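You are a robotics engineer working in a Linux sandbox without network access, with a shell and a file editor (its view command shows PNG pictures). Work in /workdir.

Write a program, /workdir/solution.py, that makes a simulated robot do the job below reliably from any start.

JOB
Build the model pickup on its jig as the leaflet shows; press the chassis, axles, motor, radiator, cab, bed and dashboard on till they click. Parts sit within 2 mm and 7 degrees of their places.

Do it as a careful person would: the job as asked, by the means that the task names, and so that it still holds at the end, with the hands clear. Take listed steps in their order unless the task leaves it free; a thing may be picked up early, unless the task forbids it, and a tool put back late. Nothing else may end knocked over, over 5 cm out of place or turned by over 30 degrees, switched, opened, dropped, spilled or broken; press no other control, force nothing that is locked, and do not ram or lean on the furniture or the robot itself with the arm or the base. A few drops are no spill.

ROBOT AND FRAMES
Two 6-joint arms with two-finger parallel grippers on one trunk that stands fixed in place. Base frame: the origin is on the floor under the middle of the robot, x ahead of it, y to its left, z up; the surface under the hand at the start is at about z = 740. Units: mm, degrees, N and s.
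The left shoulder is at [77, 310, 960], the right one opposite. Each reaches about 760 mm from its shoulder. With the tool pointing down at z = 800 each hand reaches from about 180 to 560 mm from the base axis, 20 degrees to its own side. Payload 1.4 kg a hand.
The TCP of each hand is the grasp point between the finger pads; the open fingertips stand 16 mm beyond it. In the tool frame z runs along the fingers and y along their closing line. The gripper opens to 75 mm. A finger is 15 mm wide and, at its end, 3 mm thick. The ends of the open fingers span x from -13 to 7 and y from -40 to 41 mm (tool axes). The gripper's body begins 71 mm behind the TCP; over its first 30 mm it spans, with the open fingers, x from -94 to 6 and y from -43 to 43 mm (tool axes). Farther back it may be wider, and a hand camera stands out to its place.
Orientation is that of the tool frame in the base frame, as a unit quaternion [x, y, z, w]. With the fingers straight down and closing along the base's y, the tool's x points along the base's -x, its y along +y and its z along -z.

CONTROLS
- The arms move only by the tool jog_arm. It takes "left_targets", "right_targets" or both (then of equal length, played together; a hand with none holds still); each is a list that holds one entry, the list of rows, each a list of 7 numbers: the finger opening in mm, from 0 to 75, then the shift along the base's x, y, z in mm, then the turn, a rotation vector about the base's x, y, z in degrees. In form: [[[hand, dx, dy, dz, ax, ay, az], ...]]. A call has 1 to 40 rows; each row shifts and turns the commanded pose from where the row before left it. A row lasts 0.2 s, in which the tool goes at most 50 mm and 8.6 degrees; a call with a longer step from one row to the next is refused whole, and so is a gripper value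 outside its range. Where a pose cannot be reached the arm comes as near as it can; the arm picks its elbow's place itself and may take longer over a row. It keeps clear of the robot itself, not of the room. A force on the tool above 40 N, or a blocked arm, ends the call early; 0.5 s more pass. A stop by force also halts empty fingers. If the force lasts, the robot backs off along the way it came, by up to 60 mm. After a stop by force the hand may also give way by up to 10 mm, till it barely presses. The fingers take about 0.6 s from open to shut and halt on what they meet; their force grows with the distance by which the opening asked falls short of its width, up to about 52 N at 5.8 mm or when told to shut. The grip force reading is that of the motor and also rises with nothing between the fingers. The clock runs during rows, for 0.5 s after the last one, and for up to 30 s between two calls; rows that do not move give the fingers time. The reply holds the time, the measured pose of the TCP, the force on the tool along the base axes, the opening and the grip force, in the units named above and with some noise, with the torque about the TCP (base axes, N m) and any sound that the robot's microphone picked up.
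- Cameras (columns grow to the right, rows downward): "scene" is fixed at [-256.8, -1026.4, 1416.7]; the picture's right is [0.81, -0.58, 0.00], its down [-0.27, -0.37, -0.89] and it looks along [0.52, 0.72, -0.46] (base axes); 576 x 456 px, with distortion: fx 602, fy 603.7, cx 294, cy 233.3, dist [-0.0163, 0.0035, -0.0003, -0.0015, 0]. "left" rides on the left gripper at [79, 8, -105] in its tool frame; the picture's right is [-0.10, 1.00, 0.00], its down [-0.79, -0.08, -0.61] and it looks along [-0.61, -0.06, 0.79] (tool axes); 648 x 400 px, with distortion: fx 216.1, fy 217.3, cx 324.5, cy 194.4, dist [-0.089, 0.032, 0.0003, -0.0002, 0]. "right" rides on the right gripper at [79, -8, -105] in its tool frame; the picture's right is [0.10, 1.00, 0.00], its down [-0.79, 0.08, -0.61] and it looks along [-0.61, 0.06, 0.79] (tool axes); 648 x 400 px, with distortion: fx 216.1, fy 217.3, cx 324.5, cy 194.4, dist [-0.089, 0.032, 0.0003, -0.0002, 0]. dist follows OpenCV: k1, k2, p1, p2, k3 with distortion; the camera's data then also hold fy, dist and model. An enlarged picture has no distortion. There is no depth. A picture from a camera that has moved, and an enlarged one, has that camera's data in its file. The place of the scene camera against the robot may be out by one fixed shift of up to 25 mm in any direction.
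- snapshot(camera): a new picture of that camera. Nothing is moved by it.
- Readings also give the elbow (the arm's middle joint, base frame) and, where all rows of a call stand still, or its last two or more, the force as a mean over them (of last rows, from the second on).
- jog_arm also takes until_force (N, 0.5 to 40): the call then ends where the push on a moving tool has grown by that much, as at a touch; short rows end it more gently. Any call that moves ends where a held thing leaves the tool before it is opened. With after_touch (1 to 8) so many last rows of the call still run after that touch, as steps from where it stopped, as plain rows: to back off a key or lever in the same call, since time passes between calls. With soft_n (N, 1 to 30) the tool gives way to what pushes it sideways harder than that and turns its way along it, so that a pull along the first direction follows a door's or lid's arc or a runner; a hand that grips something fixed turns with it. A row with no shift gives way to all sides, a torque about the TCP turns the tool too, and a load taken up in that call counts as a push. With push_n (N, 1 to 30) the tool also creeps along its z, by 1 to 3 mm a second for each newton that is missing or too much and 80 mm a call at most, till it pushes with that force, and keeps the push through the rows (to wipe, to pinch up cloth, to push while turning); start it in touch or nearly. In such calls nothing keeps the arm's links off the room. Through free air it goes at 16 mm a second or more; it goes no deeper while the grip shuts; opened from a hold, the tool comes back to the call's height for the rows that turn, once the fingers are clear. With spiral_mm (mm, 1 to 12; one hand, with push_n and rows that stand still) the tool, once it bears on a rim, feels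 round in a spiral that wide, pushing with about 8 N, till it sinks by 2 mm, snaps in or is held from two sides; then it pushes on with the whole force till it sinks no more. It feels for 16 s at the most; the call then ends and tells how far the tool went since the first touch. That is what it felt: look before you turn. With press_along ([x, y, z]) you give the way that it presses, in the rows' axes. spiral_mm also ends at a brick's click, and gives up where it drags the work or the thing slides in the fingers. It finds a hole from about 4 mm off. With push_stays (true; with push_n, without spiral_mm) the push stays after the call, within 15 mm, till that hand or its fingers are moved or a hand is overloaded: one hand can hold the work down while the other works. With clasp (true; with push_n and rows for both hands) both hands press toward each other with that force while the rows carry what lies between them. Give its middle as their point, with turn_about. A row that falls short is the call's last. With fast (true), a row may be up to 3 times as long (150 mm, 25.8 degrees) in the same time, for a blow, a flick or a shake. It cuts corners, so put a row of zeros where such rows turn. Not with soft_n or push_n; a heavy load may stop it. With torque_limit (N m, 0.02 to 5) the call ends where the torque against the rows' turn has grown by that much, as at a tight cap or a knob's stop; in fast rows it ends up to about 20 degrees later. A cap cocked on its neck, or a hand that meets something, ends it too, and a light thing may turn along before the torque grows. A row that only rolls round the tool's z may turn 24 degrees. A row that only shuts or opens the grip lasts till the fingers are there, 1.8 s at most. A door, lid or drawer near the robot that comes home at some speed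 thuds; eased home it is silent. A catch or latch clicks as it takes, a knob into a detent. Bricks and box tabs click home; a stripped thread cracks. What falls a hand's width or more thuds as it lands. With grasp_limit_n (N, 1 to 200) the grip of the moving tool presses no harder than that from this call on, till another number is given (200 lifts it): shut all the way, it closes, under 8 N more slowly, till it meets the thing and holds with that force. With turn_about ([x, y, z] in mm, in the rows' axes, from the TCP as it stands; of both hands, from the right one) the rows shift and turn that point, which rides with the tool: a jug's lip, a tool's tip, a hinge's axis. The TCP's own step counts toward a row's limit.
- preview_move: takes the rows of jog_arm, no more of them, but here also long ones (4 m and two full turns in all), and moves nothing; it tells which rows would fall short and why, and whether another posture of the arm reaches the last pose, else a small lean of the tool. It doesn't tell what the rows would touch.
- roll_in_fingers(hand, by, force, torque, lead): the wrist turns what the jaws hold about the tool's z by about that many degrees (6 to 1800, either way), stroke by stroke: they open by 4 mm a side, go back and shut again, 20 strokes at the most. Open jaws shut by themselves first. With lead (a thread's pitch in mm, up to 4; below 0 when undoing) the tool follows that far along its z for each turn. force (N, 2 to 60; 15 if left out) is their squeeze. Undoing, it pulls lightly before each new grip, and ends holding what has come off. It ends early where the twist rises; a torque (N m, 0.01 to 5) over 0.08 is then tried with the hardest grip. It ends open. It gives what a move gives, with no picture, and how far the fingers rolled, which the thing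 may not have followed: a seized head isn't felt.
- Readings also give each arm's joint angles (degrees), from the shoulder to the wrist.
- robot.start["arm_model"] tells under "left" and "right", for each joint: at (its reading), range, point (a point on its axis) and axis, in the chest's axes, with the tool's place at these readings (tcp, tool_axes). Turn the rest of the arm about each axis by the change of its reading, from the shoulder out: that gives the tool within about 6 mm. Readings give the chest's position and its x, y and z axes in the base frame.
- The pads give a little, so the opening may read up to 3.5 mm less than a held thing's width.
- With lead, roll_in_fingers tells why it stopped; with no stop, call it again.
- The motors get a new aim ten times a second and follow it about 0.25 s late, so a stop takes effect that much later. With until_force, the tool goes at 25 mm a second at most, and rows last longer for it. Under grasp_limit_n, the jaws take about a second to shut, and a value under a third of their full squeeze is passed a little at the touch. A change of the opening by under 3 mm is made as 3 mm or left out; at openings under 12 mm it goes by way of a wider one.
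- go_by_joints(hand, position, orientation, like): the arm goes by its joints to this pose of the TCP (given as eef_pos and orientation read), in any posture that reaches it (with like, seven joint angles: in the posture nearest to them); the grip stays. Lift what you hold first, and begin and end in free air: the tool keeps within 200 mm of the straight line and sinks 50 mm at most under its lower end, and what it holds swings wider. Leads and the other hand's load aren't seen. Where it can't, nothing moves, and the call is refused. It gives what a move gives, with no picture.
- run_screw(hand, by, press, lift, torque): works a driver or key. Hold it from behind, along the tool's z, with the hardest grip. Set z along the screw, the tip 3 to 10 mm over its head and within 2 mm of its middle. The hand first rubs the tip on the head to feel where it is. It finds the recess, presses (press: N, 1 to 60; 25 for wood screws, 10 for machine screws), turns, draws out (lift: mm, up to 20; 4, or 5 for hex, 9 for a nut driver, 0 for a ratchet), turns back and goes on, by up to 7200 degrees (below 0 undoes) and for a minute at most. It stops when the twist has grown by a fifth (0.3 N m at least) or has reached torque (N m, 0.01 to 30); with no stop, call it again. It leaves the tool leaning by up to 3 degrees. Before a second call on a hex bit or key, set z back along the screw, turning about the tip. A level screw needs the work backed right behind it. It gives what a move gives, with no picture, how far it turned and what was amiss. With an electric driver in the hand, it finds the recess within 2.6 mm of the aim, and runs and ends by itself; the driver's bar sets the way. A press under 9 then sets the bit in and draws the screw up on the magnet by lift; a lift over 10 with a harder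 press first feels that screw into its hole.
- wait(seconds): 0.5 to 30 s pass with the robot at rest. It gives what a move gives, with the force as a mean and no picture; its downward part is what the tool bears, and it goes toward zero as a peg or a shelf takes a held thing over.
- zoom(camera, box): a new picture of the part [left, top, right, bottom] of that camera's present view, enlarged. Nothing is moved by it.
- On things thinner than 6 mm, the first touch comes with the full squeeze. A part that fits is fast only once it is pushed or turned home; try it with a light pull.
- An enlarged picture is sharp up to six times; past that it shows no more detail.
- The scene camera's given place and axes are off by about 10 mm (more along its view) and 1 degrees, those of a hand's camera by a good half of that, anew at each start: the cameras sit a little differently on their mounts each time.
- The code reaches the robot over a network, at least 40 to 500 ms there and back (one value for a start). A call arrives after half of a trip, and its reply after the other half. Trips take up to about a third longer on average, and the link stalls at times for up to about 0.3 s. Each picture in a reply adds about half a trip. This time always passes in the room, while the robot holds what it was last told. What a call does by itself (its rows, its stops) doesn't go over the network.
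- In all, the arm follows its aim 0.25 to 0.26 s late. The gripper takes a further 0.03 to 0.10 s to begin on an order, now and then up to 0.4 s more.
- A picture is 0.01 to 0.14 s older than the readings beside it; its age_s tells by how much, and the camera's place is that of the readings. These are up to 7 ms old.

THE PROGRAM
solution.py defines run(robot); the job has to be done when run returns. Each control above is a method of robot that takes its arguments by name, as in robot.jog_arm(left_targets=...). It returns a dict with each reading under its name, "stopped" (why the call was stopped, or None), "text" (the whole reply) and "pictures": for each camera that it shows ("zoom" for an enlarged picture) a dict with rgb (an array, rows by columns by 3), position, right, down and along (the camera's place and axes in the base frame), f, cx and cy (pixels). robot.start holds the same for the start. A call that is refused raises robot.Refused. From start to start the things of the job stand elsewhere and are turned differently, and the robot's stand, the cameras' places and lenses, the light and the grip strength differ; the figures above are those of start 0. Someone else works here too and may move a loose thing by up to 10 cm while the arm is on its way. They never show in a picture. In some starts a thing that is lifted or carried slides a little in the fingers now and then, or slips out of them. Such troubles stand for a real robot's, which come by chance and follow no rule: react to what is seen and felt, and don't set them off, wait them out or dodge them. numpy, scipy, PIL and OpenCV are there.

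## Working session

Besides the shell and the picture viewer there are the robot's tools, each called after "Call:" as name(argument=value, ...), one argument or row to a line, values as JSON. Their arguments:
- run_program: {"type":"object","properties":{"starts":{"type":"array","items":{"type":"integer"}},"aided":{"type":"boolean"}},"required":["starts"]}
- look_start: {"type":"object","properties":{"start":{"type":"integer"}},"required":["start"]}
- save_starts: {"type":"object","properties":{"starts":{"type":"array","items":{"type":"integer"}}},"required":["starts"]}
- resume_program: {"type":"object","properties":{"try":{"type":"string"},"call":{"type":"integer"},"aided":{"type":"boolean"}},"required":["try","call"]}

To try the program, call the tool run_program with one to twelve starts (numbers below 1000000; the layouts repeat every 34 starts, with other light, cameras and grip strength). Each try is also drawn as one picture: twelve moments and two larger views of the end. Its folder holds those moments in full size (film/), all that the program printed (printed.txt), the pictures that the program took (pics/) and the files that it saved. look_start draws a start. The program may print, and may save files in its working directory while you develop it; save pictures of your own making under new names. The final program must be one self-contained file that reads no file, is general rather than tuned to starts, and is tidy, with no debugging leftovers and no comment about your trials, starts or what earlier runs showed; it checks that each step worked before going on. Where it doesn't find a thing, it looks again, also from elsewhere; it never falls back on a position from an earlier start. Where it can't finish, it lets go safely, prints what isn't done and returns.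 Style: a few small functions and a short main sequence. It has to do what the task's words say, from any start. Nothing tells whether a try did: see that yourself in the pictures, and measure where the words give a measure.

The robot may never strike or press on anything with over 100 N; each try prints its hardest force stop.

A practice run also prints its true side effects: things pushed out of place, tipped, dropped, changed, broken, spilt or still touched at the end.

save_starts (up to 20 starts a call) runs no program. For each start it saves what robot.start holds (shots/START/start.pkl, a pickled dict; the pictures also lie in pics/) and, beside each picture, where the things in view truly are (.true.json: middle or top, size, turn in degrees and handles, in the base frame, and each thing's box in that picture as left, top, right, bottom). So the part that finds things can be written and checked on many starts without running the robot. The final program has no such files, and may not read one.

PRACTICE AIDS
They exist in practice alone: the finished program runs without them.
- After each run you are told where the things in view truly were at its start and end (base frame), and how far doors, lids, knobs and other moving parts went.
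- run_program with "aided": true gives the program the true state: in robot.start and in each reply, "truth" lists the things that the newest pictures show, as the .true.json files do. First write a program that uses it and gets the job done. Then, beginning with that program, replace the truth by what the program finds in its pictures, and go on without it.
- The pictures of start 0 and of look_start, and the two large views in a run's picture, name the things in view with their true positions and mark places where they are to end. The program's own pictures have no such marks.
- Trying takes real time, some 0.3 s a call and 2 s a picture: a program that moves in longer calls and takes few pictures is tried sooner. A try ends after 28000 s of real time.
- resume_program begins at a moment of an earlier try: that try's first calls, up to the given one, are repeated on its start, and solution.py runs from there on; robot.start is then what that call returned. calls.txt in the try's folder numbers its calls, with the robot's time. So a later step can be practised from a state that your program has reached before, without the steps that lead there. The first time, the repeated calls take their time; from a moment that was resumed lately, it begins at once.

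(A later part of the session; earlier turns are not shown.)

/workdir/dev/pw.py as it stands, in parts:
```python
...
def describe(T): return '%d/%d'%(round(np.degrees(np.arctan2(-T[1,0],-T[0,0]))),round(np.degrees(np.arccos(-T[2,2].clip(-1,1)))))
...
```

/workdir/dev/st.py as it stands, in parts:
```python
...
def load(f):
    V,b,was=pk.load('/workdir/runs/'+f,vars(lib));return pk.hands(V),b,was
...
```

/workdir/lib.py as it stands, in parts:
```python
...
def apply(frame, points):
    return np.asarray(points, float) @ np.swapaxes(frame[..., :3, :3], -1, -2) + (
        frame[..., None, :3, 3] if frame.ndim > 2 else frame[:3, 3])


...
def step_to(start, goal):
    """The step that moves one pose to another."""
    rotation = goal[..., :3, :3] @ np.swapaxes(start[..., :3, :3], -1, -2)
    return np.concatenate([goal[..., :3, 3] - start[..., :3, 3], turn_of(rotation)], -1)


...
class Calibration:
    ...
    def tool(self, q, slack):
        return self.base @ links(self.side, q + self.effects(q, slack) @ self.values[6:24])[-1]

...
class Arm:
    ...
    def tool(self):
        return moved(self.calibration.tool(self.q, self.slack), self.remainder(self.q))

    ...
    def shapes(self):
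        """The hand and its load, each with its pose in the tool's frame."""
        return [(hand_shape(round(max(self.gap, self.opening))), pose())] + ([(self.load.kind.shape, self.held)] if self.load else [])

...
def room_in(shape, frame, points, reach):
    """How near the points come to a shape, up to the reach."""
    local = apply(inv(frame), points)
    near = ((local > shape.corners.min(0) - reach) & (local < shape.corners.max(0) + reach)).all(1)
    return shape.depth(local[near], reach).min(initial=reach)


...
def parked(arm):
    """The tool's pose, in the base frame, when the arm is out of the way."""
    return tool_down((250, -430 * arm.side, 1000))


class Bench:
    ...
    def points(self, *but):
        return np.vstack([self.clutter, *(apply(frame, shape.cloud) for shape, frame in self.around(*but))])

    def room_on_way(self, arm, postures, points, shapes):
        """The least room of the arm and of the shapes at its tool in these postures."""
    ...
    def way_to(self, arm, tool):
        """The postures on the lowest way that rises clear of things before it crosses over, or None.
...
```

```bash
cd /workdir && ls runs/051_start82/o | grep -E "^(19[4-9]|20[0-9]|21[0-5])_.*jpg" | tr '\n' ' '; grep -n "!!" runs/051_start82/log.txt | head; ls runs/051_start82/pics | wc -l;  sed -n '1880,1925p' runs/051_start82/calls.txt | cut -c1-110
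```

```text
194_inspect_wheel_0.jpg 194_inspect_wheel_1.jpg 194_inspect_wheel_2.jpg 195_grasp_wheel_0.jpg 196_see_load_wheel_0.jpg 197_push_home_wheel_0.jpg 198_see_truck_jig_0.jpg 199_height_in_wheel_0.jpg 200_inspect_wheel_0.jpg 200_inspect_wheel_1.jpg 200_inspect_wheel_2.jpg 201_see_truck_jig_0.jpg 202_height_in_wheel_0.jpg 203_inspect_wheel_0.jpg 203_inspect_wheel_1.jpg 203_inspect_wheel_2.jpg 204_inspect_wheel_0.jpg 204_inspect_wheel_1.jpg 204_inspect_wheel_2.jpg 205_see_truck_jig_0.jpg 206_height_in_seat_0.jpg 207_see_truck_jig_0.jpg 208_height_in_seat_0.jpg 209_inspect_windshield_0.jpg 209_inspect_windshield_1.jpg 209_inspect_windshield_2.jpg 209_inspect_windshield_3.jpg 209_inspect_windshield_4.jpg 210_see_truck_jig_0.jpg 211_height_in_tank_0.jpg 212_see_truck_jig_0.jpg 213_height_in_roll_bar_0.jpg 214_inspect_bumper_0.jpg 214_inspect_bumper_1.jpg 214_inspect_bumper_2.jpg 215_inspect_bumper_0.jpg 215_inspect_bumper_1.jpg 215_inspect_bumper_2.jpg 215_inspect_bumper_3.jpg 215_inspect_bumper_4.jpg 2236
1880 2459.5 s wait
1881 2459.6 s zoom
1882 2463.2 s jog_arm
1883 2463.4 s snapshot
1884 2463.7 s zoom
1885 2465.0 s snapshot
1886 2465.3 s zoom
1887 2465.8 s zoom
1888 2468.4 s jog_arm
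1889 2468.6 s snapshot
1890 2468.8 s zoom
1891 2472.0 s jog_arm
1892 2472.2 s snapshot
1893 2472.5 s zoom
1894 2477.6 s jog_arm
1895 2477.8 s snapshot
1896 2478.1 s zoom
1897 2487.6 s jog_arm
1898 2490.5 s jog_arm
1899 2490.7 s snapshot
1900 2490.9 s zoom
1901 2492.5 s jog_arm
1902 2494.4 s jog_arm
1903 2495.7 s jog_arm
1904 2497.2 s jog_arm
1905 2497.4 s snapshot
1906 2497.7 s zoom
1907 2499.2 s jog_arm
1908 2500.5 s jog_arm
1909 2501.8 s jog_arm
1910 2501.9 s snapshot
1911 2502.2 s zoom
1912 2503.4 s jog_arm
1913 2505.1 s jog_arm
1914 2505.2 s snapshot
1915 2505.5 s zoom
1916 2506.1 s zoom
1917 2511.2 s jog_arm
1918 2514.1 s jog_arm
1919 2514.2 s snapshot
1920 2515.5 s wait
1921 2515.6 s snapshot
1922 2516.8 s wait
1923 2517.0 s snapshot
1924 2518.2 s wait
1925 2518.4 s zoom
```

```bash
cd /workdir && ls runs/051_start82/pics | grep png | awk -F_ '$1>=1880 && $1<=2064' | wc -l; ls runs/051_start82/pics | grep png | tail -3; ls runs/051_start82/pics | head -8; cat mont.py
```

```text
104
995_left.png
997_left.png
999_zoom.png
000_left.json
000_left.png
000_right.json
000_right.png
000_scene.json
000_scene.png
007_right.json
007_right.png
import sys, cv2, numpy as np
def mont(files, cols, out, scale=1.0, label=True):
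    ims=[cv2.imread(f) if isinstance(f,str) else f for f in files]
    if scale!=1: ims=[cv2.resize(i,None,fx=scale,fy=scale,interpolation=cv2.INTER_AREA if scale<1 else cv2.INTER_CUBIC) for i in ims]
    h=max(i.shape[0] for i in ims); w=max(i.shape[1] for i in ims)
    rows=(len(ims)+cols-1)//cols
    o=np.zeros((rows*h,cols*w,3),np.uint8)
    for k,i in enumerate(ims):
        i=i.copy()
        if label and isinstance(files[k],str):
            t=files[k].split('/')[-1][:-4]
            cv2.putText(i,t,(3,12),0,0.45,(0,0,0),3); cv2.putText(i,t,(3,12),0,0.45,(0,255,255),1)
        o[k//cols*h:k//cols*h+i.shape[0],k%cols*w:k%cols*w+i.shape[1]]=i
    cv2.imwrite(out,o)
if __name__=='__main__':
    mont(sys.argv[4:],int(sys.argv[2]),sys.argv[1],float(sys.argv[3]))
```

```bash
cd /workdir && F=$(ls runs/051_start82/pics | grep -E "(left|right).png" | awk -F_ '$1>=1886 && $1<=2064' | sort -n); echo $F | tr ' ' '\n' | wc -l; python mont.py m.png 6 0.45 $(for f in $F; do echo runs/051_start82/pics/$f; done | head -36)
```

```text
60
```

View /workdir/m.png

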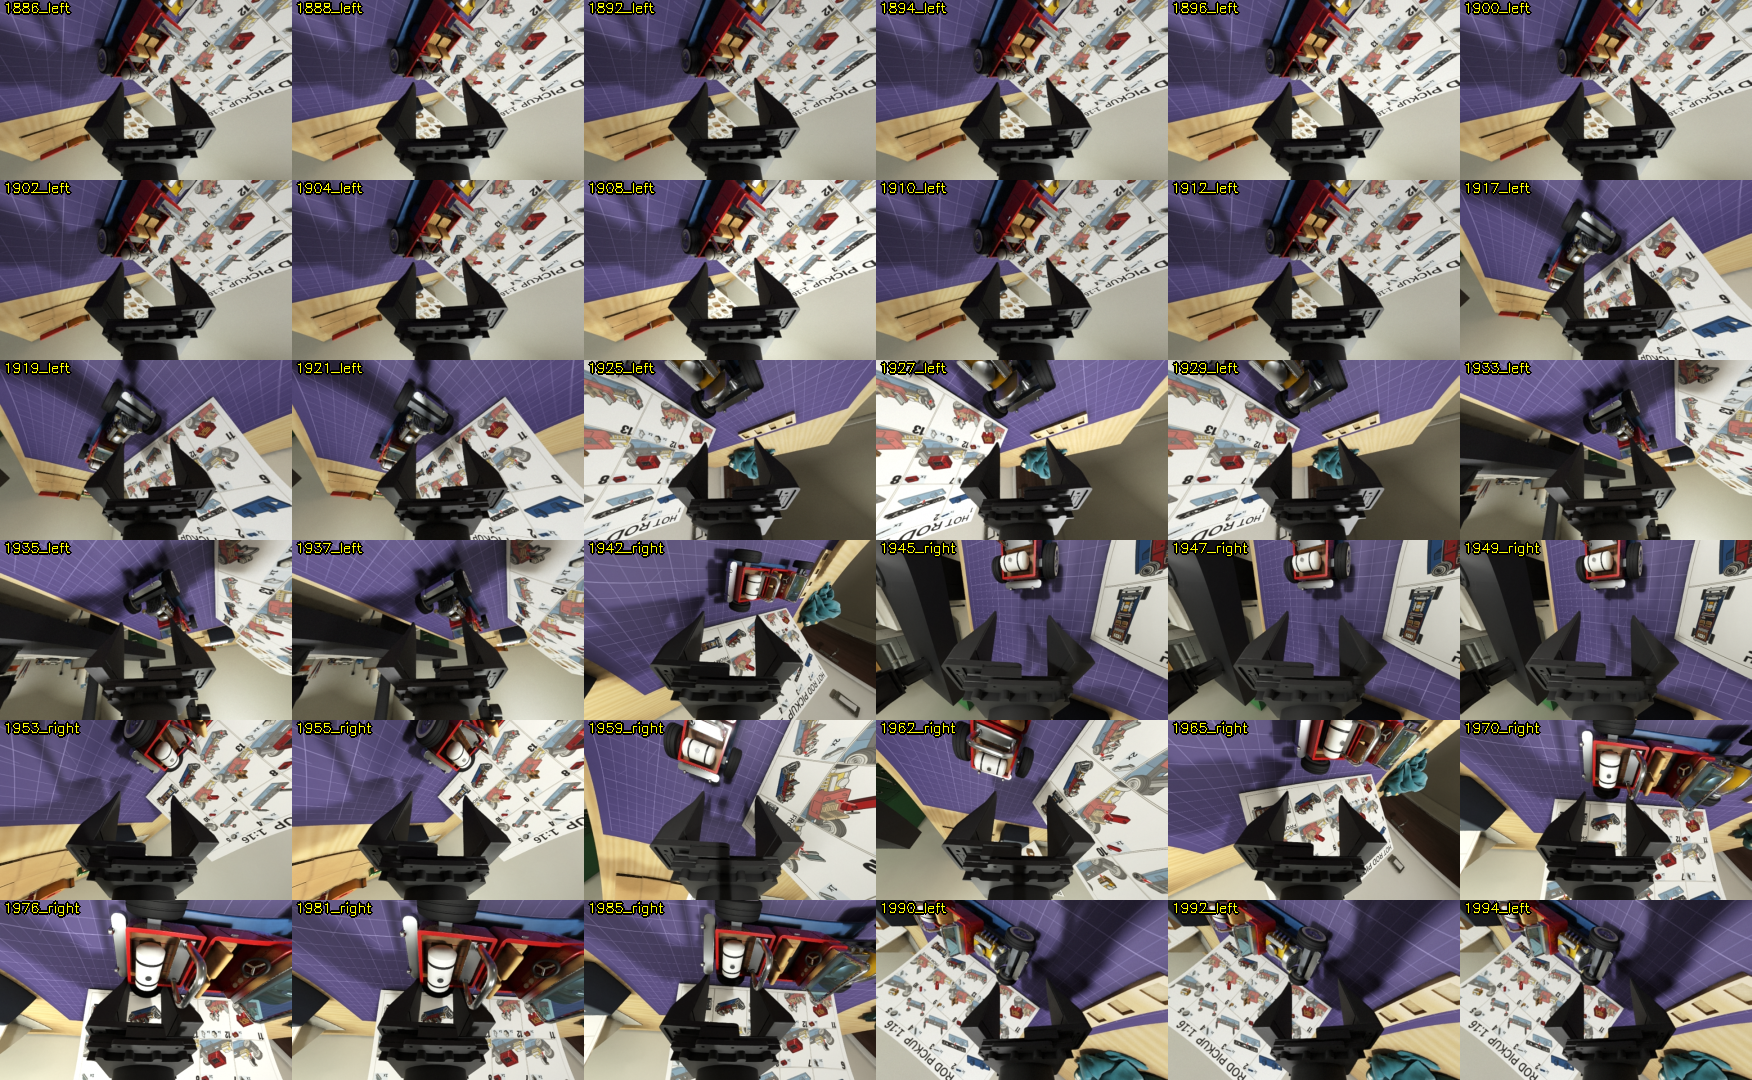

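```bash
cd /workdir && ls runs/051_start82/pics | sort -n | tail -1; F=$(ls runs/051_start82/pics | grep -E "(left|right).png" | awk -F_ '$1>=1995' | sort -n); python mont.py m.png 6 0.45 $(for f in $F; do echo runs/051_start82/pics/$f; done | head -42)
```

```text
2590_zoom.png
```

View /workdir/m.png

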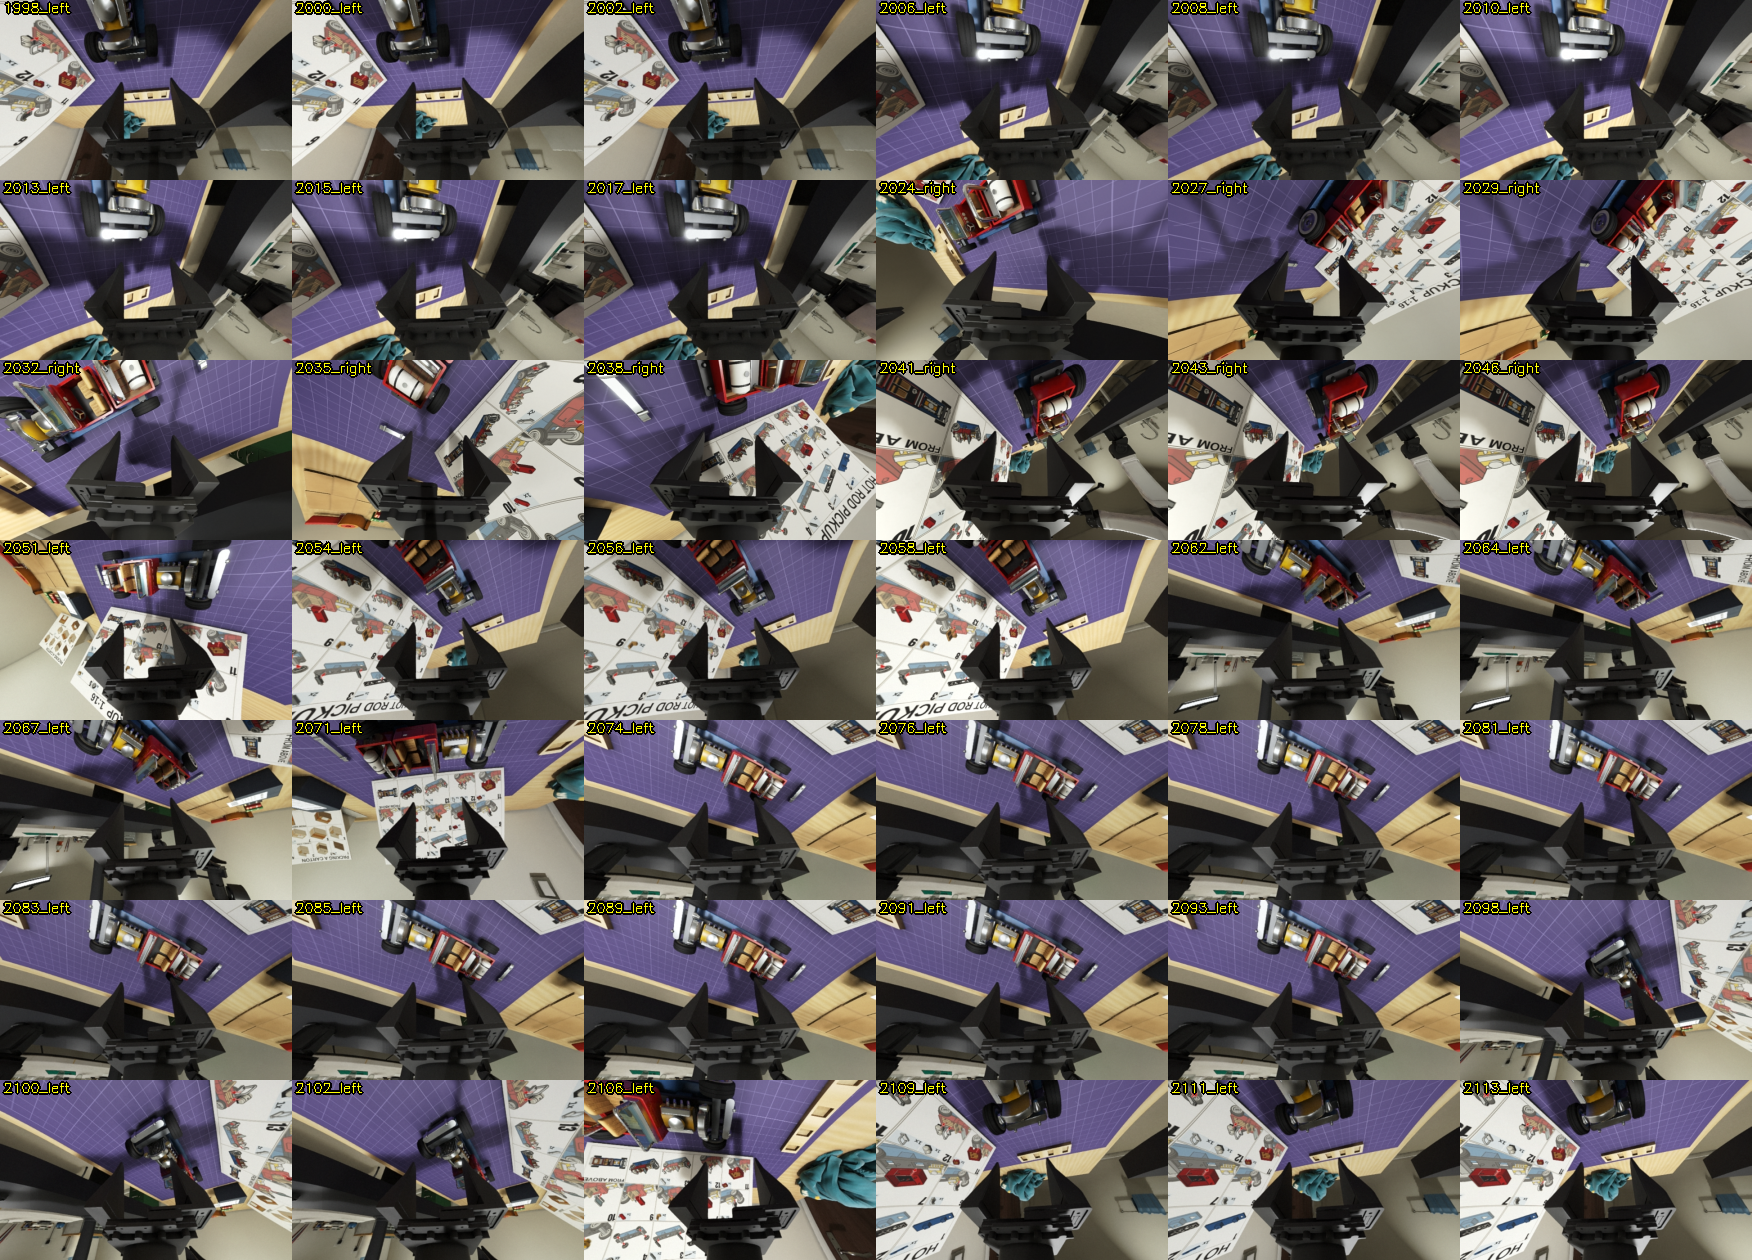

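```bash
cd /workdir && cat src/08_bench.py; cat dev/pw.py | head -30; ls runs/051_start82/ | head -30 | tr '\n' ' '
```

```text
# ---------------------------------------------------------------- the bench and the room on it

@dataclass(eq=False)
class Thing:
    kind: Kind
    pose: np.ndarray
    quality: float = 0.0
    built_in: bool = False

    @property
    def loose(self):
        return self.kind in PARTS and not self.built_in

    @property
    def samples(self):
        """Some points all over it."""
        return apply(self.pose, self.kind.shape.cloud[::len(self.kind.shape.cloud) // 30])

    @property
    def inner(self):
        """Points just under its skin."""
        return apply(self.pose, self.kind.shape.skin[:, :3] - 1.3 * self.kind.shape.skin[:, 3:6])

    @property
    def middle(self):
        return apply(self.pose, self.kind.shape.middle)

    @property
    def evidence(self):
        """How much of the pictures it explains; parts stand upright more often than not."""
        eyes = apply(inv(self.pose), self.middle + 500 * (spin(2, [0, 120, 240]) @ spin(1, 30))[:, :3, 2])
        length = np.mean([self.kind.shape.seen_edges(eye)[:, 3].sum() for eye in eyes])
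        return (self.quality - 0.4 + 0.04 * (self.pose[2, 2] > 0.9)) * length ** 0.6

    @property
    def footprint(self):
        return cv2.convexHull(apply(self.pose, self.kind.shape.outline)[:, :2].astype(np.float32))[:, 0]

    @property
    def heights(self):
        return np.percentile(apply(self.pose, self.kind.shape.outline)[:, 2], (0, 100))


def on_mat(points, margin):
    return (abs(points[..., 0] - MAT_DEPTH / 2) < MAT_DEPTH / 2 + margin) & (abs(points[..., 1]) < MAT_HALF_WIDTH + margin)


def ground(points):
    """Height of the mat or the table under points."""
    return np.where(on_mat(points, 3), 0.0, -MAT_THICKNESS)


def room_in(shape, frame, points, reach):
    """How near the points come to a shape, up to the reach."""
    local = apply(inv(frame), points)
    near = ((local > shape.corners.min(0) - reach) & (local < shape.corners.max(0) + reach)).all(1)
    return shape.depth(local[near], reach).min(initial=reach)


def room_below(corners, frames):
    points = apply(frames, corners)
    return (points[..., 2] - ground(points)).min(-1)


def settled(kind, frame):
    """The pose in which a part comes to rest on the bare bench when it is let go in this one."""
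    rests = np.array([rest for rest, _ in kind.rests])[:, None] @ kind.turns
    up = max(rests[..., 2, :3].reshape(-1, 3), key=lambda up: up @ frame[2, :3])
    frame = stepped(kind.shape, frame, np.r_[0, 0, 0, Rotation.align_vectors([Z], [frame[:3, :3] @ up])[0].as_rotvec(degrees=True)])
    return moved(frame, -room_below(kind.shape.outline, frame) * Z)


def drop_of(thing, points):
    """How far a thing can fall before it meets the bench or the points."""
    heights = np.arange(0, room_below(thing.kind.shape.outline, thing.pose) + 2, 2)
    return next((height for height in heights if room_in(thing.kind.shape, moved(thing.pose, -height * Z), points, 2) < 1), max(heights, default=0))


def arm_balls(arm, q):
    """Middles of balls of 55 mm that cover the forearm."""
    frames = links(arm.side, q)
    elbow, wrist = (apply(arm.calibration.base, frames[k][..., :3, 3]) for k in (2, 3))
    return np.stack([wrist + share * (elbow - wrist) for share in (0, 0.25, 0.5)], -2)


def room_at_shelf(shape, frames):
    """How near a shape, in poses of the base frame, comes to the shoulders and to the shelf on which they stand."""
    x, _, z = np.moveaxis(apply(frames, shape.edges[::2, :3]), -1, 0)
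    return np.minimum(np.maximum(x - 162, z - 860), x - 130).min(-1)


def room_at_trunk(arm, tools, shape, held=np.eye(4)):
    """The same for a shape at an arm's tool: truly, and by the readings, with which the robot guards itself."""
    room = room_at_shelf(shape, inv(arm.calibration.base) @ tools @ held)
    return room if (room > 45).all() else np.minimum(room + 3, room_at_shelf(shape, links(arm.side, arm.joints(tools))[-1] @ held) - 4)


def room_from(things, spots):
    """How far spots lie outside of the things' footprints."""
    footprints = [thing.footprint for thing in things]
    return np.array([min((-cv2.pointPolygonTest(footprint, tuple(spot), True) for footprint in footprints), default=99)
                     for spot in spots[:, :2].tolist()])


def parked(arm):
    """The tool's pose, in the base frame, when the arm is out of the way."""
    return tool_down((250, -430 * arm.side, 1000))


class Bench:
    """What stands on the table, and the arms' ways over it."""
    LIFTS = ((-99, 0), *itertools.product((50, 80, 115, 150), (0, 0.2)), *itertools.product((80, 130, 180), (0.4, 0.7, 1)))

    def __init__(self, arms):
        self.arms = arms
        self.things, self.clutter, self.slots = [], np.zeros((0, 3)), []
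        self.suspects, self.failed_moves, self.truck_lost = [], [], False

    def all_of(self, kind):
        return [thing for thing in self.things if thing.kind is kind]

    @property
    def truck(self):
        """The jig and the parts on it."""
        return self.all_of(JIG) + [thing for thing in self.things if thing.built_in]

    @property
    def model(self):
        """The parts as they are to stand."""
        return [Thing(slot.kind, slot.place) for slot in self.slots]

    def move_truck(self, frame):
        jig, *parts = self.truck
        for part in parts:
            part.pose = frame @ inv(jig.pose) @ part.pose
        jig.pose = frame

    def add(self, things):
        self.things += things
        self.clutter = self.clutter[room_from(things, self.clutter) > 12]

    def missing(self, kinds):
        counts = {kind: kind.count - len(self.all_of(kind)) for kind in kinds}
        return {kind: count for kind, count in counts.items() if count > 0}

    def beside(self, thing):
        """The other things, which it cannot reach into. The wheels stand in slots of the rack."""
        return [other for other in self.things if other is not thing and (other.kind, thing.kind) != (RACK, WHEEL)]

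    def around(self, *but):
        return [(thing.kind.shape, thing.pose) for thing in self.things if thing not in but]

    def points(self, *but):
        return np.vstack([self.clutter, *(apply(frame, shape.cloud) for shape, frame in self.around(*but))])

    def room_on_way(self, arm, postures, points, shapes):
        """The least room of the arm and of the shapes at its tool in these postures."""
        tools, least = arm.calibration.tool(postures, 0), 15.0
        for tool, balls in zip(tools, arm_balls(arm, postures)):
            for shape, held in shapes:
                high = points[points[:, 2] > apply(tool @ held, shape.outline)[:, 2].min() - least]
                least = min(least, room_in(shape, tool @ held, high, least), room_below(shape.outline, tool @ held))
            high = points[points[:, 2] > balls[:, 2].min() - 70]
            least = min(least, norm(high[:, None] - balls, axis=2).min(initial=np.inf) - 55)
        return min(least, *(room_at_trunk(arm, tools, *shape).min() for shape in shapes))

    def way_to(self, arm, tool):
        """The postures on the lowest way that rises clear of things before it crosses over, or None.
        A long way leads over anything that may have been moved."""
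        points, start, goal, ways = self.points(arm.load), arm.q, arm.exact_joints(tool), []
        needed = self.room_on_way(arm, np.array([start, goal]), points, arm.shapes()) - 1
        for height, share in self.LIFTS[int(norm(step_to(arm.tool, tool)[:2]) > 60):]:
            stops = [start, *(arm.raised(q, height, share) for q in (start, goal)), goal]
            legs = [np.linspace(a, b, int(abs(b - a).max() / 2.5) + 2) for a, b in zip(stops, stops[1:])]
            if joint_margin(np.vstack(legs)).min() > min(0, joint_margin(start) - 1):
                up, over, down = (self.room_on_way(arm, leg, points, arm.shapes()) for leg in legs)
                if min(up, over, down) >= min(needed - 1, 2):
                    ways.append((max(needed - up, needed - down, (14 - over) / 4), stops))
                    if ways[-1][0] <= 0:
                        break
        if not ways:
            return None
        stops = min(ways, key=lambda way: way[0])[1]
        return [q for last, q in zip(stops, stops[1:]) if abs(q - last).max() > 0.01] or [goal]

    def travel(self, arm, tool, alone=False):
        """Moves an arm through free air to a pose, with the other one out of the way."""
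        for other in self.arms:
            if other is not arm and not alone:
                self.park(other)
        for stride in (30 if arm.load else 40, 15):
            way = self.way_to(arm, tool)
            arrived = way and arm.through(way, rest=2, stride=stride)
            if arm.held_up:
                arm.straight(moved(arm.tool, 40 * Z))
                raise Mishap("the hand has met something")
            if arrived:
                return arm.anchor()
            if room_at_trunk(arm, arm.tool, *arm.shapes()[0]) < 5:
                arm.straight(moved(arm.tool, 20 * arm.calibration.base[:3, 0]))
        raise Mishap("the arm has no free way")

    def park(self, arm):
        if norm(arm.reading[:3, 3] - parked(arm)[:3, 3]) > 50:
            self.travel(arm, arm.calibration.base @ parked(arm), alone=True)

    def vantages(self, arm, spots, distance):
        """Reachable tool poses in which the camera looks at one of the spots past the fingers, and sees some of the mat."""
        angles = np.array(list(itertools.product(range(-165, 180, 15), range(-45, 60, 15), (-30, 0, 30))))
        tools = tool_down((0, 0, 0), *angles.T)
        cameras = tools @ arm.calibration.mount
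        places = np.array(spots)[:, None] - apply(cameras, [distance * unit(np.array([0, -0.45, 1]))])[:, 0]
        tools = pose(places, tools[:, :3, :3]).reshape(-1, 4, 4)
        tools = tools[(arm.margin(tools) > 5) & ((inv(arm.calibration.base) @ tools @ arm.calibration.mount)[:, 0, 3] > 175)]
        tools = tools[room_below(hand_shape(OPEN).outline, tools) > 50]
        mat = np.array([(x, y, 0) for x in range(30, 331, 60) for y in range(-330, 331, 60)])
        return tools[worth_of_sight(tools @ arm.calibration.mount, mat)[0].sum(1) > 3]

    def go_and_look(self, arm, tools, spots, views, around=()):
        """Takes a picture from the one of the poses that adds most to what the views show of the spots."""
        cameras = tools @ arm.calibration.mount
        worth, ways = worth_of_sight(cameras, spots)
        for view in views:
            known, known_ways = worth_of_sight(view.camera[None], spots)
            worth *= 1 - 0.95 * np.minimum(known, 1) * np.exp(5 * ((ways * known_ways).sum(-1) - 1))
        worth = worth.mean(1) * (1 - abs(arm.rough_joints(tools) - arm.q).max(1, initial=0) / 600)
        points, shapes, checked = self.points(), [*arm.shapes(), (hand_shape(OPEN), pose())], set()
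        while worth.max(initial=0) > 0:
            k = worth.argmax()
            if k in checked and self.way_to(arm, tools[k]):
                self.travel(arm, tools[k])
                if arm.opening != OPEN:
                    arm.grip(OPEN)
                return arm.look()
            roomy = k not in checked and self.room_on_way(arm, arm.joints(tools[k:k + 1]), points, shapes) >= 15
            worth[k] *= roomy and min(1, 1.2 * unhidden(spots, cameras[k, :3, 3], around).mean())
            checked.add(k)
        return None


def worth_of_sight(cameras, spots):
    """How well cameras see spots (steeply, from near by, and clear of the hand), and from which directions."""
    local, ways = apply(inv(cameras), spots), unit(cameras[:, None, :3, 3] - spots)
    x, y = np.moveaxis(local[..., :2] / np.maximum(local[..., 2:], 1), -1, 0)
    free = (abs(x) < 1.4) & (y > -0.85) & (y < np.where(abs(x) > 0.9, 0.8, -0.05))
    return free * np.clip((ways[..., 2] - 0.4) / 0.35, 0, 1) * 300 / np.maximum(norm(local, axis=-1), 250), ways
"""offline: costs of the grips for the next slot. usage: pw.py run/sNNNN.pkl [x y z of part]"""
import sys,time;sys.path[:0]=['/workdir','/workdir/dev']
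import lib,pk
from lib import *
np.set_printoptions(precision=1,suppress=True,linewidth=200)
def describe(T): return '%d/%d'%(round(np.degrees(np.arctan2(-T[1,0],-T[0,0]))),round(np.degrees(np.arccos(-T[2,2].clip(-1,1)))))
def state(f):
    b,slots,n,_=pk.load('/workdir/runs/'+f,vars(lib));b.slots=slots;b.suspects=getattr(b,'suspects',[])
    slot=next(s for s in slots if s.part is None);part=min((t for t in b.all_of(slot.kind) if not t.built_in),key=lambda t:norm(t.middle-slot.place[:3,3]));return b,slot,part
def told(m): return 'NONE' if m is None else '%s w%.1f o%s %s>%s %s m%.0f,%.0f'%(m.arm.name,m.width,[round(o-m.width) for o in m.openings],describe(m.source@m.grip),describe(m.target@m.grip),'last' if m.last else 'regrip %s'%m.target[:2,3],m.arm.margin(m.source@m.grip),m.arm.margin(m.target@m.grip))
if __name__=='__main__':
    b,slot,part=state(sys.argv[1]);kind=part.kind;points=b.points(part);print(part.middle,slot.place[:3,3],b.arms[0].calibration.base[:3,3],[ (t.kind.name,t.middle) for t in b.things if t.kind in(LEAFLET,RACK)])
    grips=kind.turns[:,None]@grips_of(kind)[0]
    for name,S in(('start',Stage(b,kind,points,part.pose@grips)),('goal',Stage(b,kind,points,slot.place@grips,way=slot.way,care=2))):
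        c0=S.costs.copy();S.check_all();print(name)
        for g in range(len(S.grips)):
            if S.grips[g][0,1]<0: continue
            print(' grip',g,S.grips[g][:3,2],S.grips[g][:3,3],'c%.1f'%grips_of(kind)[2][g],*['%s %s raw %.1f now %.1f |'%(b.arms[a].name,describe(S.tools[c0[:,a,g].argmin(),g]),c0[:,a,g].min(),S.costs[:,a,g].min()) for a in(0,1)]) if np.isfinite(c0[:,:,g]).any() and S.grips[g][2,2]>-2 else 0
bearings.pkl calls.txt film film.png log.txt o pics printed.txt review.pkl s0231.pkl s0294.pkl s0355.pkl s0401.pkl s0443.pkl s0446.pkl s0489.pkl s0492.pkl s0532.pkl s0535.pkl s0588.pkl s0591.pkl s0632.pkl s0692.pkl s0756.pkl s0804.pkl s0842.pkl s0914.pkl s0922.pkl s1042.pkl s1045.pkl 
```

```bash
cd /workdir && export OMP_NUM_THREADS=1 OPENBLAS_NUM_THREADS=1; ls runs/051_start82/ | grep -E "s(18|19|20)" | tr '\n' ' '; cat > /tmp/w.py <<'E'
import sys;sys.path[:0]=['/workdir','/workdir/dev']
from pw import *
b,slots,n,_=pk.load('/workdir/runs/051_start82/s1913.pkl',vars(lib));b.slots=slots
a=b.arms[0];print(a.tool[:3,3],describe(a.tool),a.opening,a.gap,'lead',a.lead, step_to(a.aim,a.reading))
w=b.way_to(a,a.calibration.base@parked(a))
bump=slots[-1].part
qs=[a.q]+w
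for p,q in zip(qs,qs[1:]):
    print('leg')
    for k in np.linspace(0,1,9):
        T=a.calibration.tool(p+(q-p)*k,0)
        print(T[:3,3],describe(T),'room all %.1f'%b.room_on_way(a,(p+(q-p)*k)[None],b.points(),a.shapes()),'bumper %.1f'%room_in(a.shapes()[0][0],T,apply(bump.pose,bump.kind.shape.cloud),40))
E
python /tmp/w.py
```

```text
s1884.pkl s1913.pkl s2064.pkl s2067.pkl [248.  -88.6  76.3] -1/11 60 60.1 lead [ 0.4 -0.5 -0.2  1.3  0.   0.4] [ 4.7 -0.7 -4.1  0.3 -0.5 -0. ]
leg
[247.  -87.1  76.5] -1/11 room all -0.4 bumper 5.1
[245. -92.  84.] -1/11 room all -0.9 bumper 7.5
[242.8 -96.9  91.3] -1/11 room all -1.0 bumper 14.6
[ 240.4 -101.9   98.4] -1/11 room all 2.4 bumper 22.0
[ 237.9 -106.9  105.4] -1/11 room all 5.4 bumper 29.4
[ 235.2 -112.   112.3] -1/11 room all 7.7 bumper 35.8
[ 232.3 -117.1  119. ] -1/11 room all 14.5 bumper 39.5
[ 229.2 -122.2  125.5] -1/11 room all 15.0 bumper 40.0
[ 226.  -127.4  131.9] -1/11 room all 15.0 bumper 40.0
leg
[ 226.  -127.4  131.9] -1/11 room all 15.0 bumper 40.0
[ 230.3 -181.4  153.3] -1/10 room all 15.0 bumper 40.0
[ 226.4 -233.6  173.1] 0/8 room all 15.0 bumper 40.0
[ 214.9 -282.9  191.2] 0/7 room all 15.0 bumper 40.0
[ 196.5 -327.8  207.6] 0/6 room all 15.0 bumper 40.0
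[ 172.4 -367.6  222.1] 0/5 room all 15.0 bumper 40.0
[ 143.5 -401.3  234.7] 0/4 room all 15.0 bumper 40.0
[ 111.2 -428.5  245.4] 0/2 room all 15.0 bumper 40.0
[  76.8 -448.7  254.1] 0/1 room all 15.0 bumper 40.0
leg
[  76.8 -448.7  254.1] 0/1 room all 15.0 bumper 40.0
[  75.1 -453.9  254.1] 0/1 room all 15.0 bumper 40.0
[  73.4 -459.   254.1] 0/1 room all 15.0 bumper 40.0
[  71.5 -464.   254.1] 0/1 room all 14.8 bumper 40.0
[  69.5 -469.1  254.1] 0/1 room all 12.8 bumper 40.0
[  67.4 -474.1  254.1] 0/1 room all 10.7 bumper 40.0
[  65.2 -479.   254.1] 0/1 room all 8.5 bumper 40.0
[  62.9 -483.9  254.1] 0/1 room all 6.1 bumper 40.0
[  60.5 -488.8  254.1] 0/1 room all 3.7 bumper 40.0
```

```bash
cd /workdir && P=runs/051_start82/pics; python mont.py m.png 2 1.3 $P/1976_right.png $P/1981_right.png $P/1985_right.png $P/2024_right.png
```

```text
(no output)
```

View /workdir/m.png

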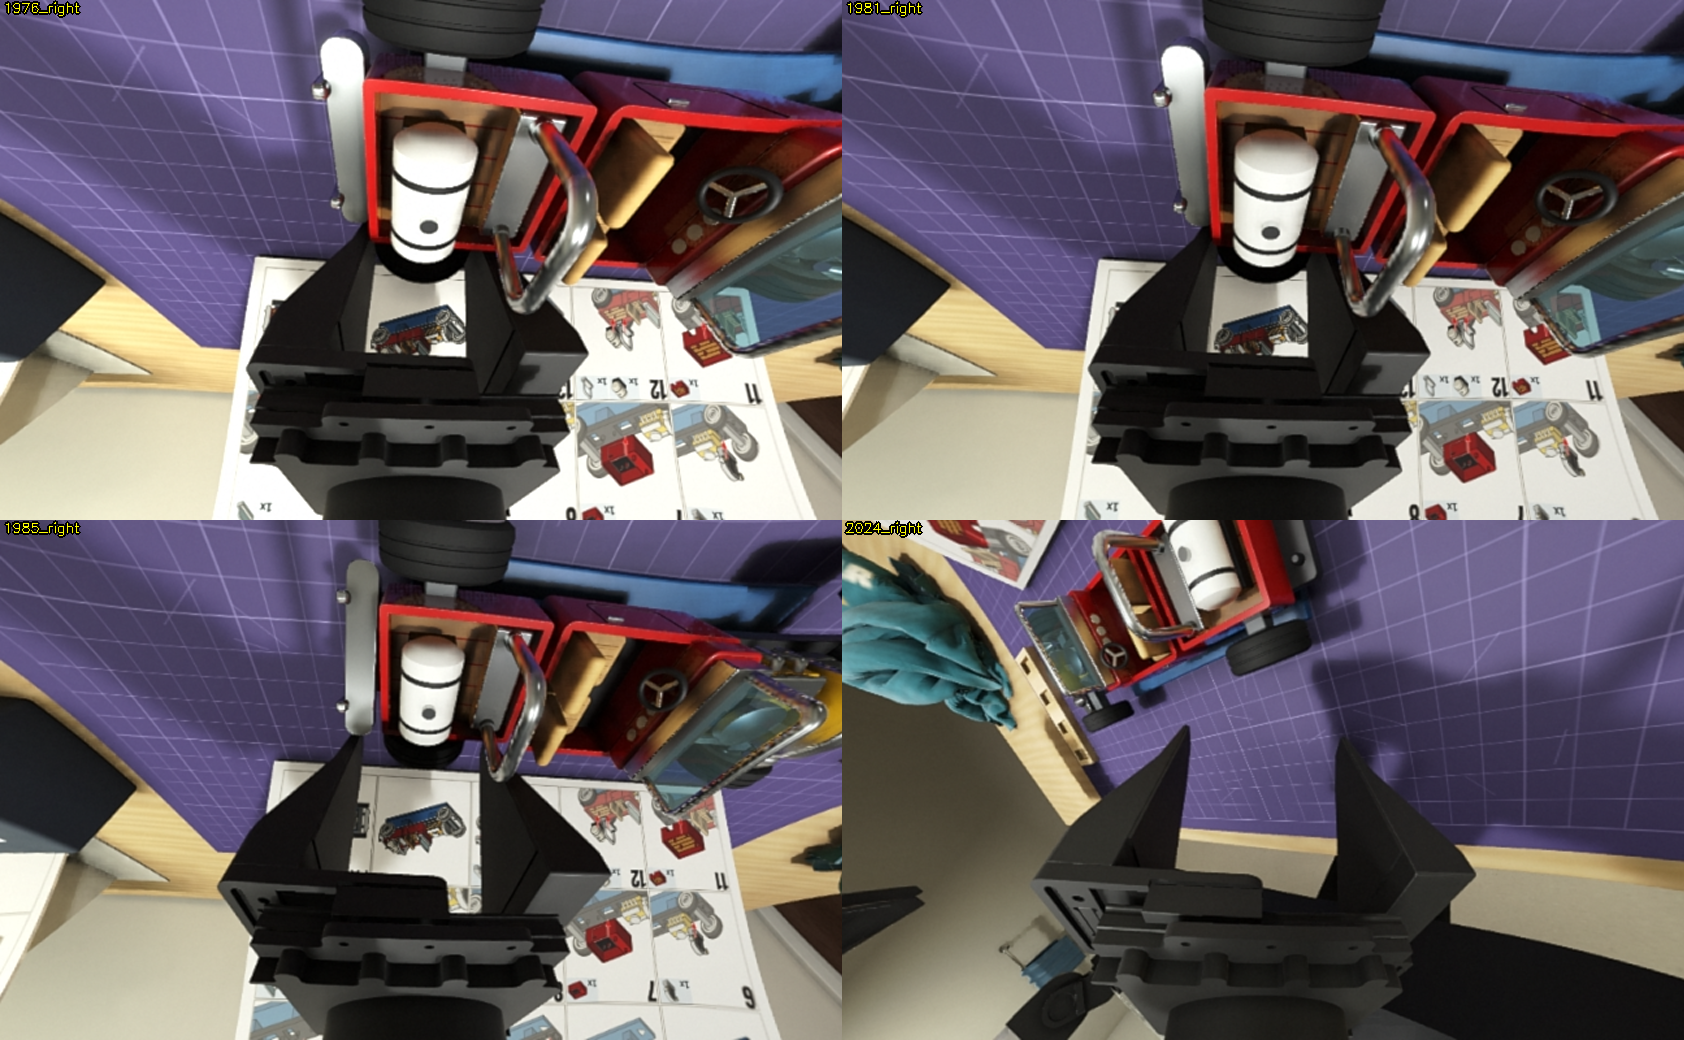

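```bash
cd /workdir && cat dev/wh.py | head -30; for s in 69 70 77 82 83 84; do echo == $s; grep -E "plan (bed|bumper).*last|PUSH IN" runs/051_start$s/log.txt | cut -c1-90; awk '/^REVIEW/{r=1} r&&/inspect.*wheel/{print $3,$6,$7,$8,$9}' runs/051_start$s/log.txt | head -4 | tr '\n' '|'; echo; done
```

```text
"""how far the wheels stand out in the wide pictures taken during a run. usage: wh.py RUN"""
import sys,glob,re;sys.path.insert(0,'/workdir/dev')
from pw import *
for r in sys.argv[1:]:
    print(r);log=open('/workdir/runs/%s/log.txt'%r).read().splitlines();step={};cur=''
    for l in log:
        if l.startswith('STEP'): cur=' '.join(l.split()[1:3])+' t'+l.split('clock ')[1].split()[0]
        m=re.match(r'\s+fit (\d+) ',l)
        if m: step[int(m.group(1))]=cur
    b,slots,_,_=pk.load(sorted(glob.glob('/workdir/runs/%s/s[0-9]*.pkl'%r))[-1],vars(lib));rows={}
    for f in sorted(glob.glob('/workdir/runs/%s/o/*see_truck*.pkl'%r)):
        n=int(f.split('/')[-1][:3]);views,(J,),_=pk.load(f,vars(lib))
        if int(step[n].split()[0])<7 and not rows: continue
        things=[(s.kind.shape,J@s.on_jig) for s in slots[:int(step[n].split()[0]) if not any(k.startswith('18') for k in rows) else 19]]+[(JIG.shape,J)]
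        for k,s in enumerate(slots[3:7]):
            P=J@s.on_jig;F,C,q=fit(WHEEL.shape,P,views,doubt(2.5,.3,.3,1,1,1),[t for t in things if norm(t[1]-P)>1e-6])
            rows.setdefault(step[n],[[],[],[],[]])[k]+=['%.1f'%(step_to(P,F)[:3]@s.way)] if q>.55 and C[0,0]<.3 else []
    for k,v in rows.items(): print('  %-22s'%k,' | '.join('%-14s'%' '.join(x[:3]) for x in v))
== 69
  plan bed right w56.0 o[14, 3] -50/20>90/20 last m16,34 3.6s
  plan bumper left w11.6 o[14, 3] 0/10>0/10 last m46,30 1.7s
  plan bumper right w66.0 o[9, 9] 30/0>-90/0 last m54,16 1.0s
wheel [172.7 98.4 47. ]|wheel [172.4 -87.5 47.8] up1.00|wheel [258.5 -87.5 47.2] up1.00|
== 70
  plan bed right w56.0 o[14, 3] -57/30>90/30 last m57,15 2.6s
  plan bumper left w11.6 o[14, 3] 14/20>0/20 last m61,36 1.6s
  plan bumper right w66.0 o[9, 9] -30/0>-90/0 last m37,7 0.8s
  PUSH IN right -17/62 (60, 60) 17s
wheel [171.2 98.1 47.2] up1.00|wheel [172.3 -87.9 47. ]|wheel [259.4 -87.5 47.3] up1.00|wheel [171.2 98.2 47.2] up1.00|
== 77
  plan bed right w56.0 o[14, 5] 35/0>-90/0 last m47,8 7.5s
  plan bumper right w11.6 o[14, 3] 109/10>0/10 last m31,31 2.1s
  plan bumper right w66.0 o[9, 9] -30/1>-90/0 last m27,17 1.6s
wheel [173.3 98.5 47.2] up1.00|wheel [172.7 -87.1 47.5] up1.00|
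== 82
  plan bed right w2.9 o[8, 14] 98/0>0/0 last m30,27 3.0s
  plan bumper left w11.6 o[14, 3] 6/0>0/0 last m49,39 3.8s
  plan bumper left w66.0 o[9, 9] -89/10>-90/10 last m26,27 0.7s
  PUSH IN right 0/10 (60, 60) 8s
  plan bumper right w66.0 o[9, 5] -59/49>-90/40 last m26,7 0.5s
  PUSH IN left 0/30 (60, 60) 22s
wheel [172.8 98.2 47.4] up1.00|wheel [172.7 -88. 47.6] up1.00|wheel [259.7 -87.3 47.2] up1.00|wheel [259.7 -87.3 47.2] up1.00|
== 83
  plan bed right w56.0 o[14, 3] 56/6>90/0 last m47,30 5.2s
  plan bumper left w11.6 o[14, 3] -89/1>0/0 last m35,37 0.8s
  plan bumper right w66.0 o[9, 9] 2/0>-89/0 last m46,6 1.1s
  PUSH IN right -5/25 (60, 60) 11s
wheel [171.5 98.1 47.2] up1.00|wheel [172.6 -88.4 48. ]|wheel [259. -87.5 47.4] up1.00|wheel [171.5 98.1 47.2] up1.00|
== 84
  plan bed right w56.0 o[14, 3] -7/0>90/0 last m21,30 5.6s
  plan bumper left w11.6 o[14, 3] -1/1>0/0 last m39,37 1.0s
  plan bumper right w66.0 o[9, 9] 0/0>-90/0 last m46,5 1.5s
  PUSH IN right -6/25 (60, 60) 8s
  PUSH IN right -6/25 (60, 60) 25s
  PUSH IN right 0/0 (60, 60) 7s
wheel [171.4 97.9 47.3] up1.00|wheel [257.5 98.3 47.4] up1.00|wheel [171.8 -87.4 47.6] up1.00|wheel [259.5 -88.1 47.5] up1.00|
```

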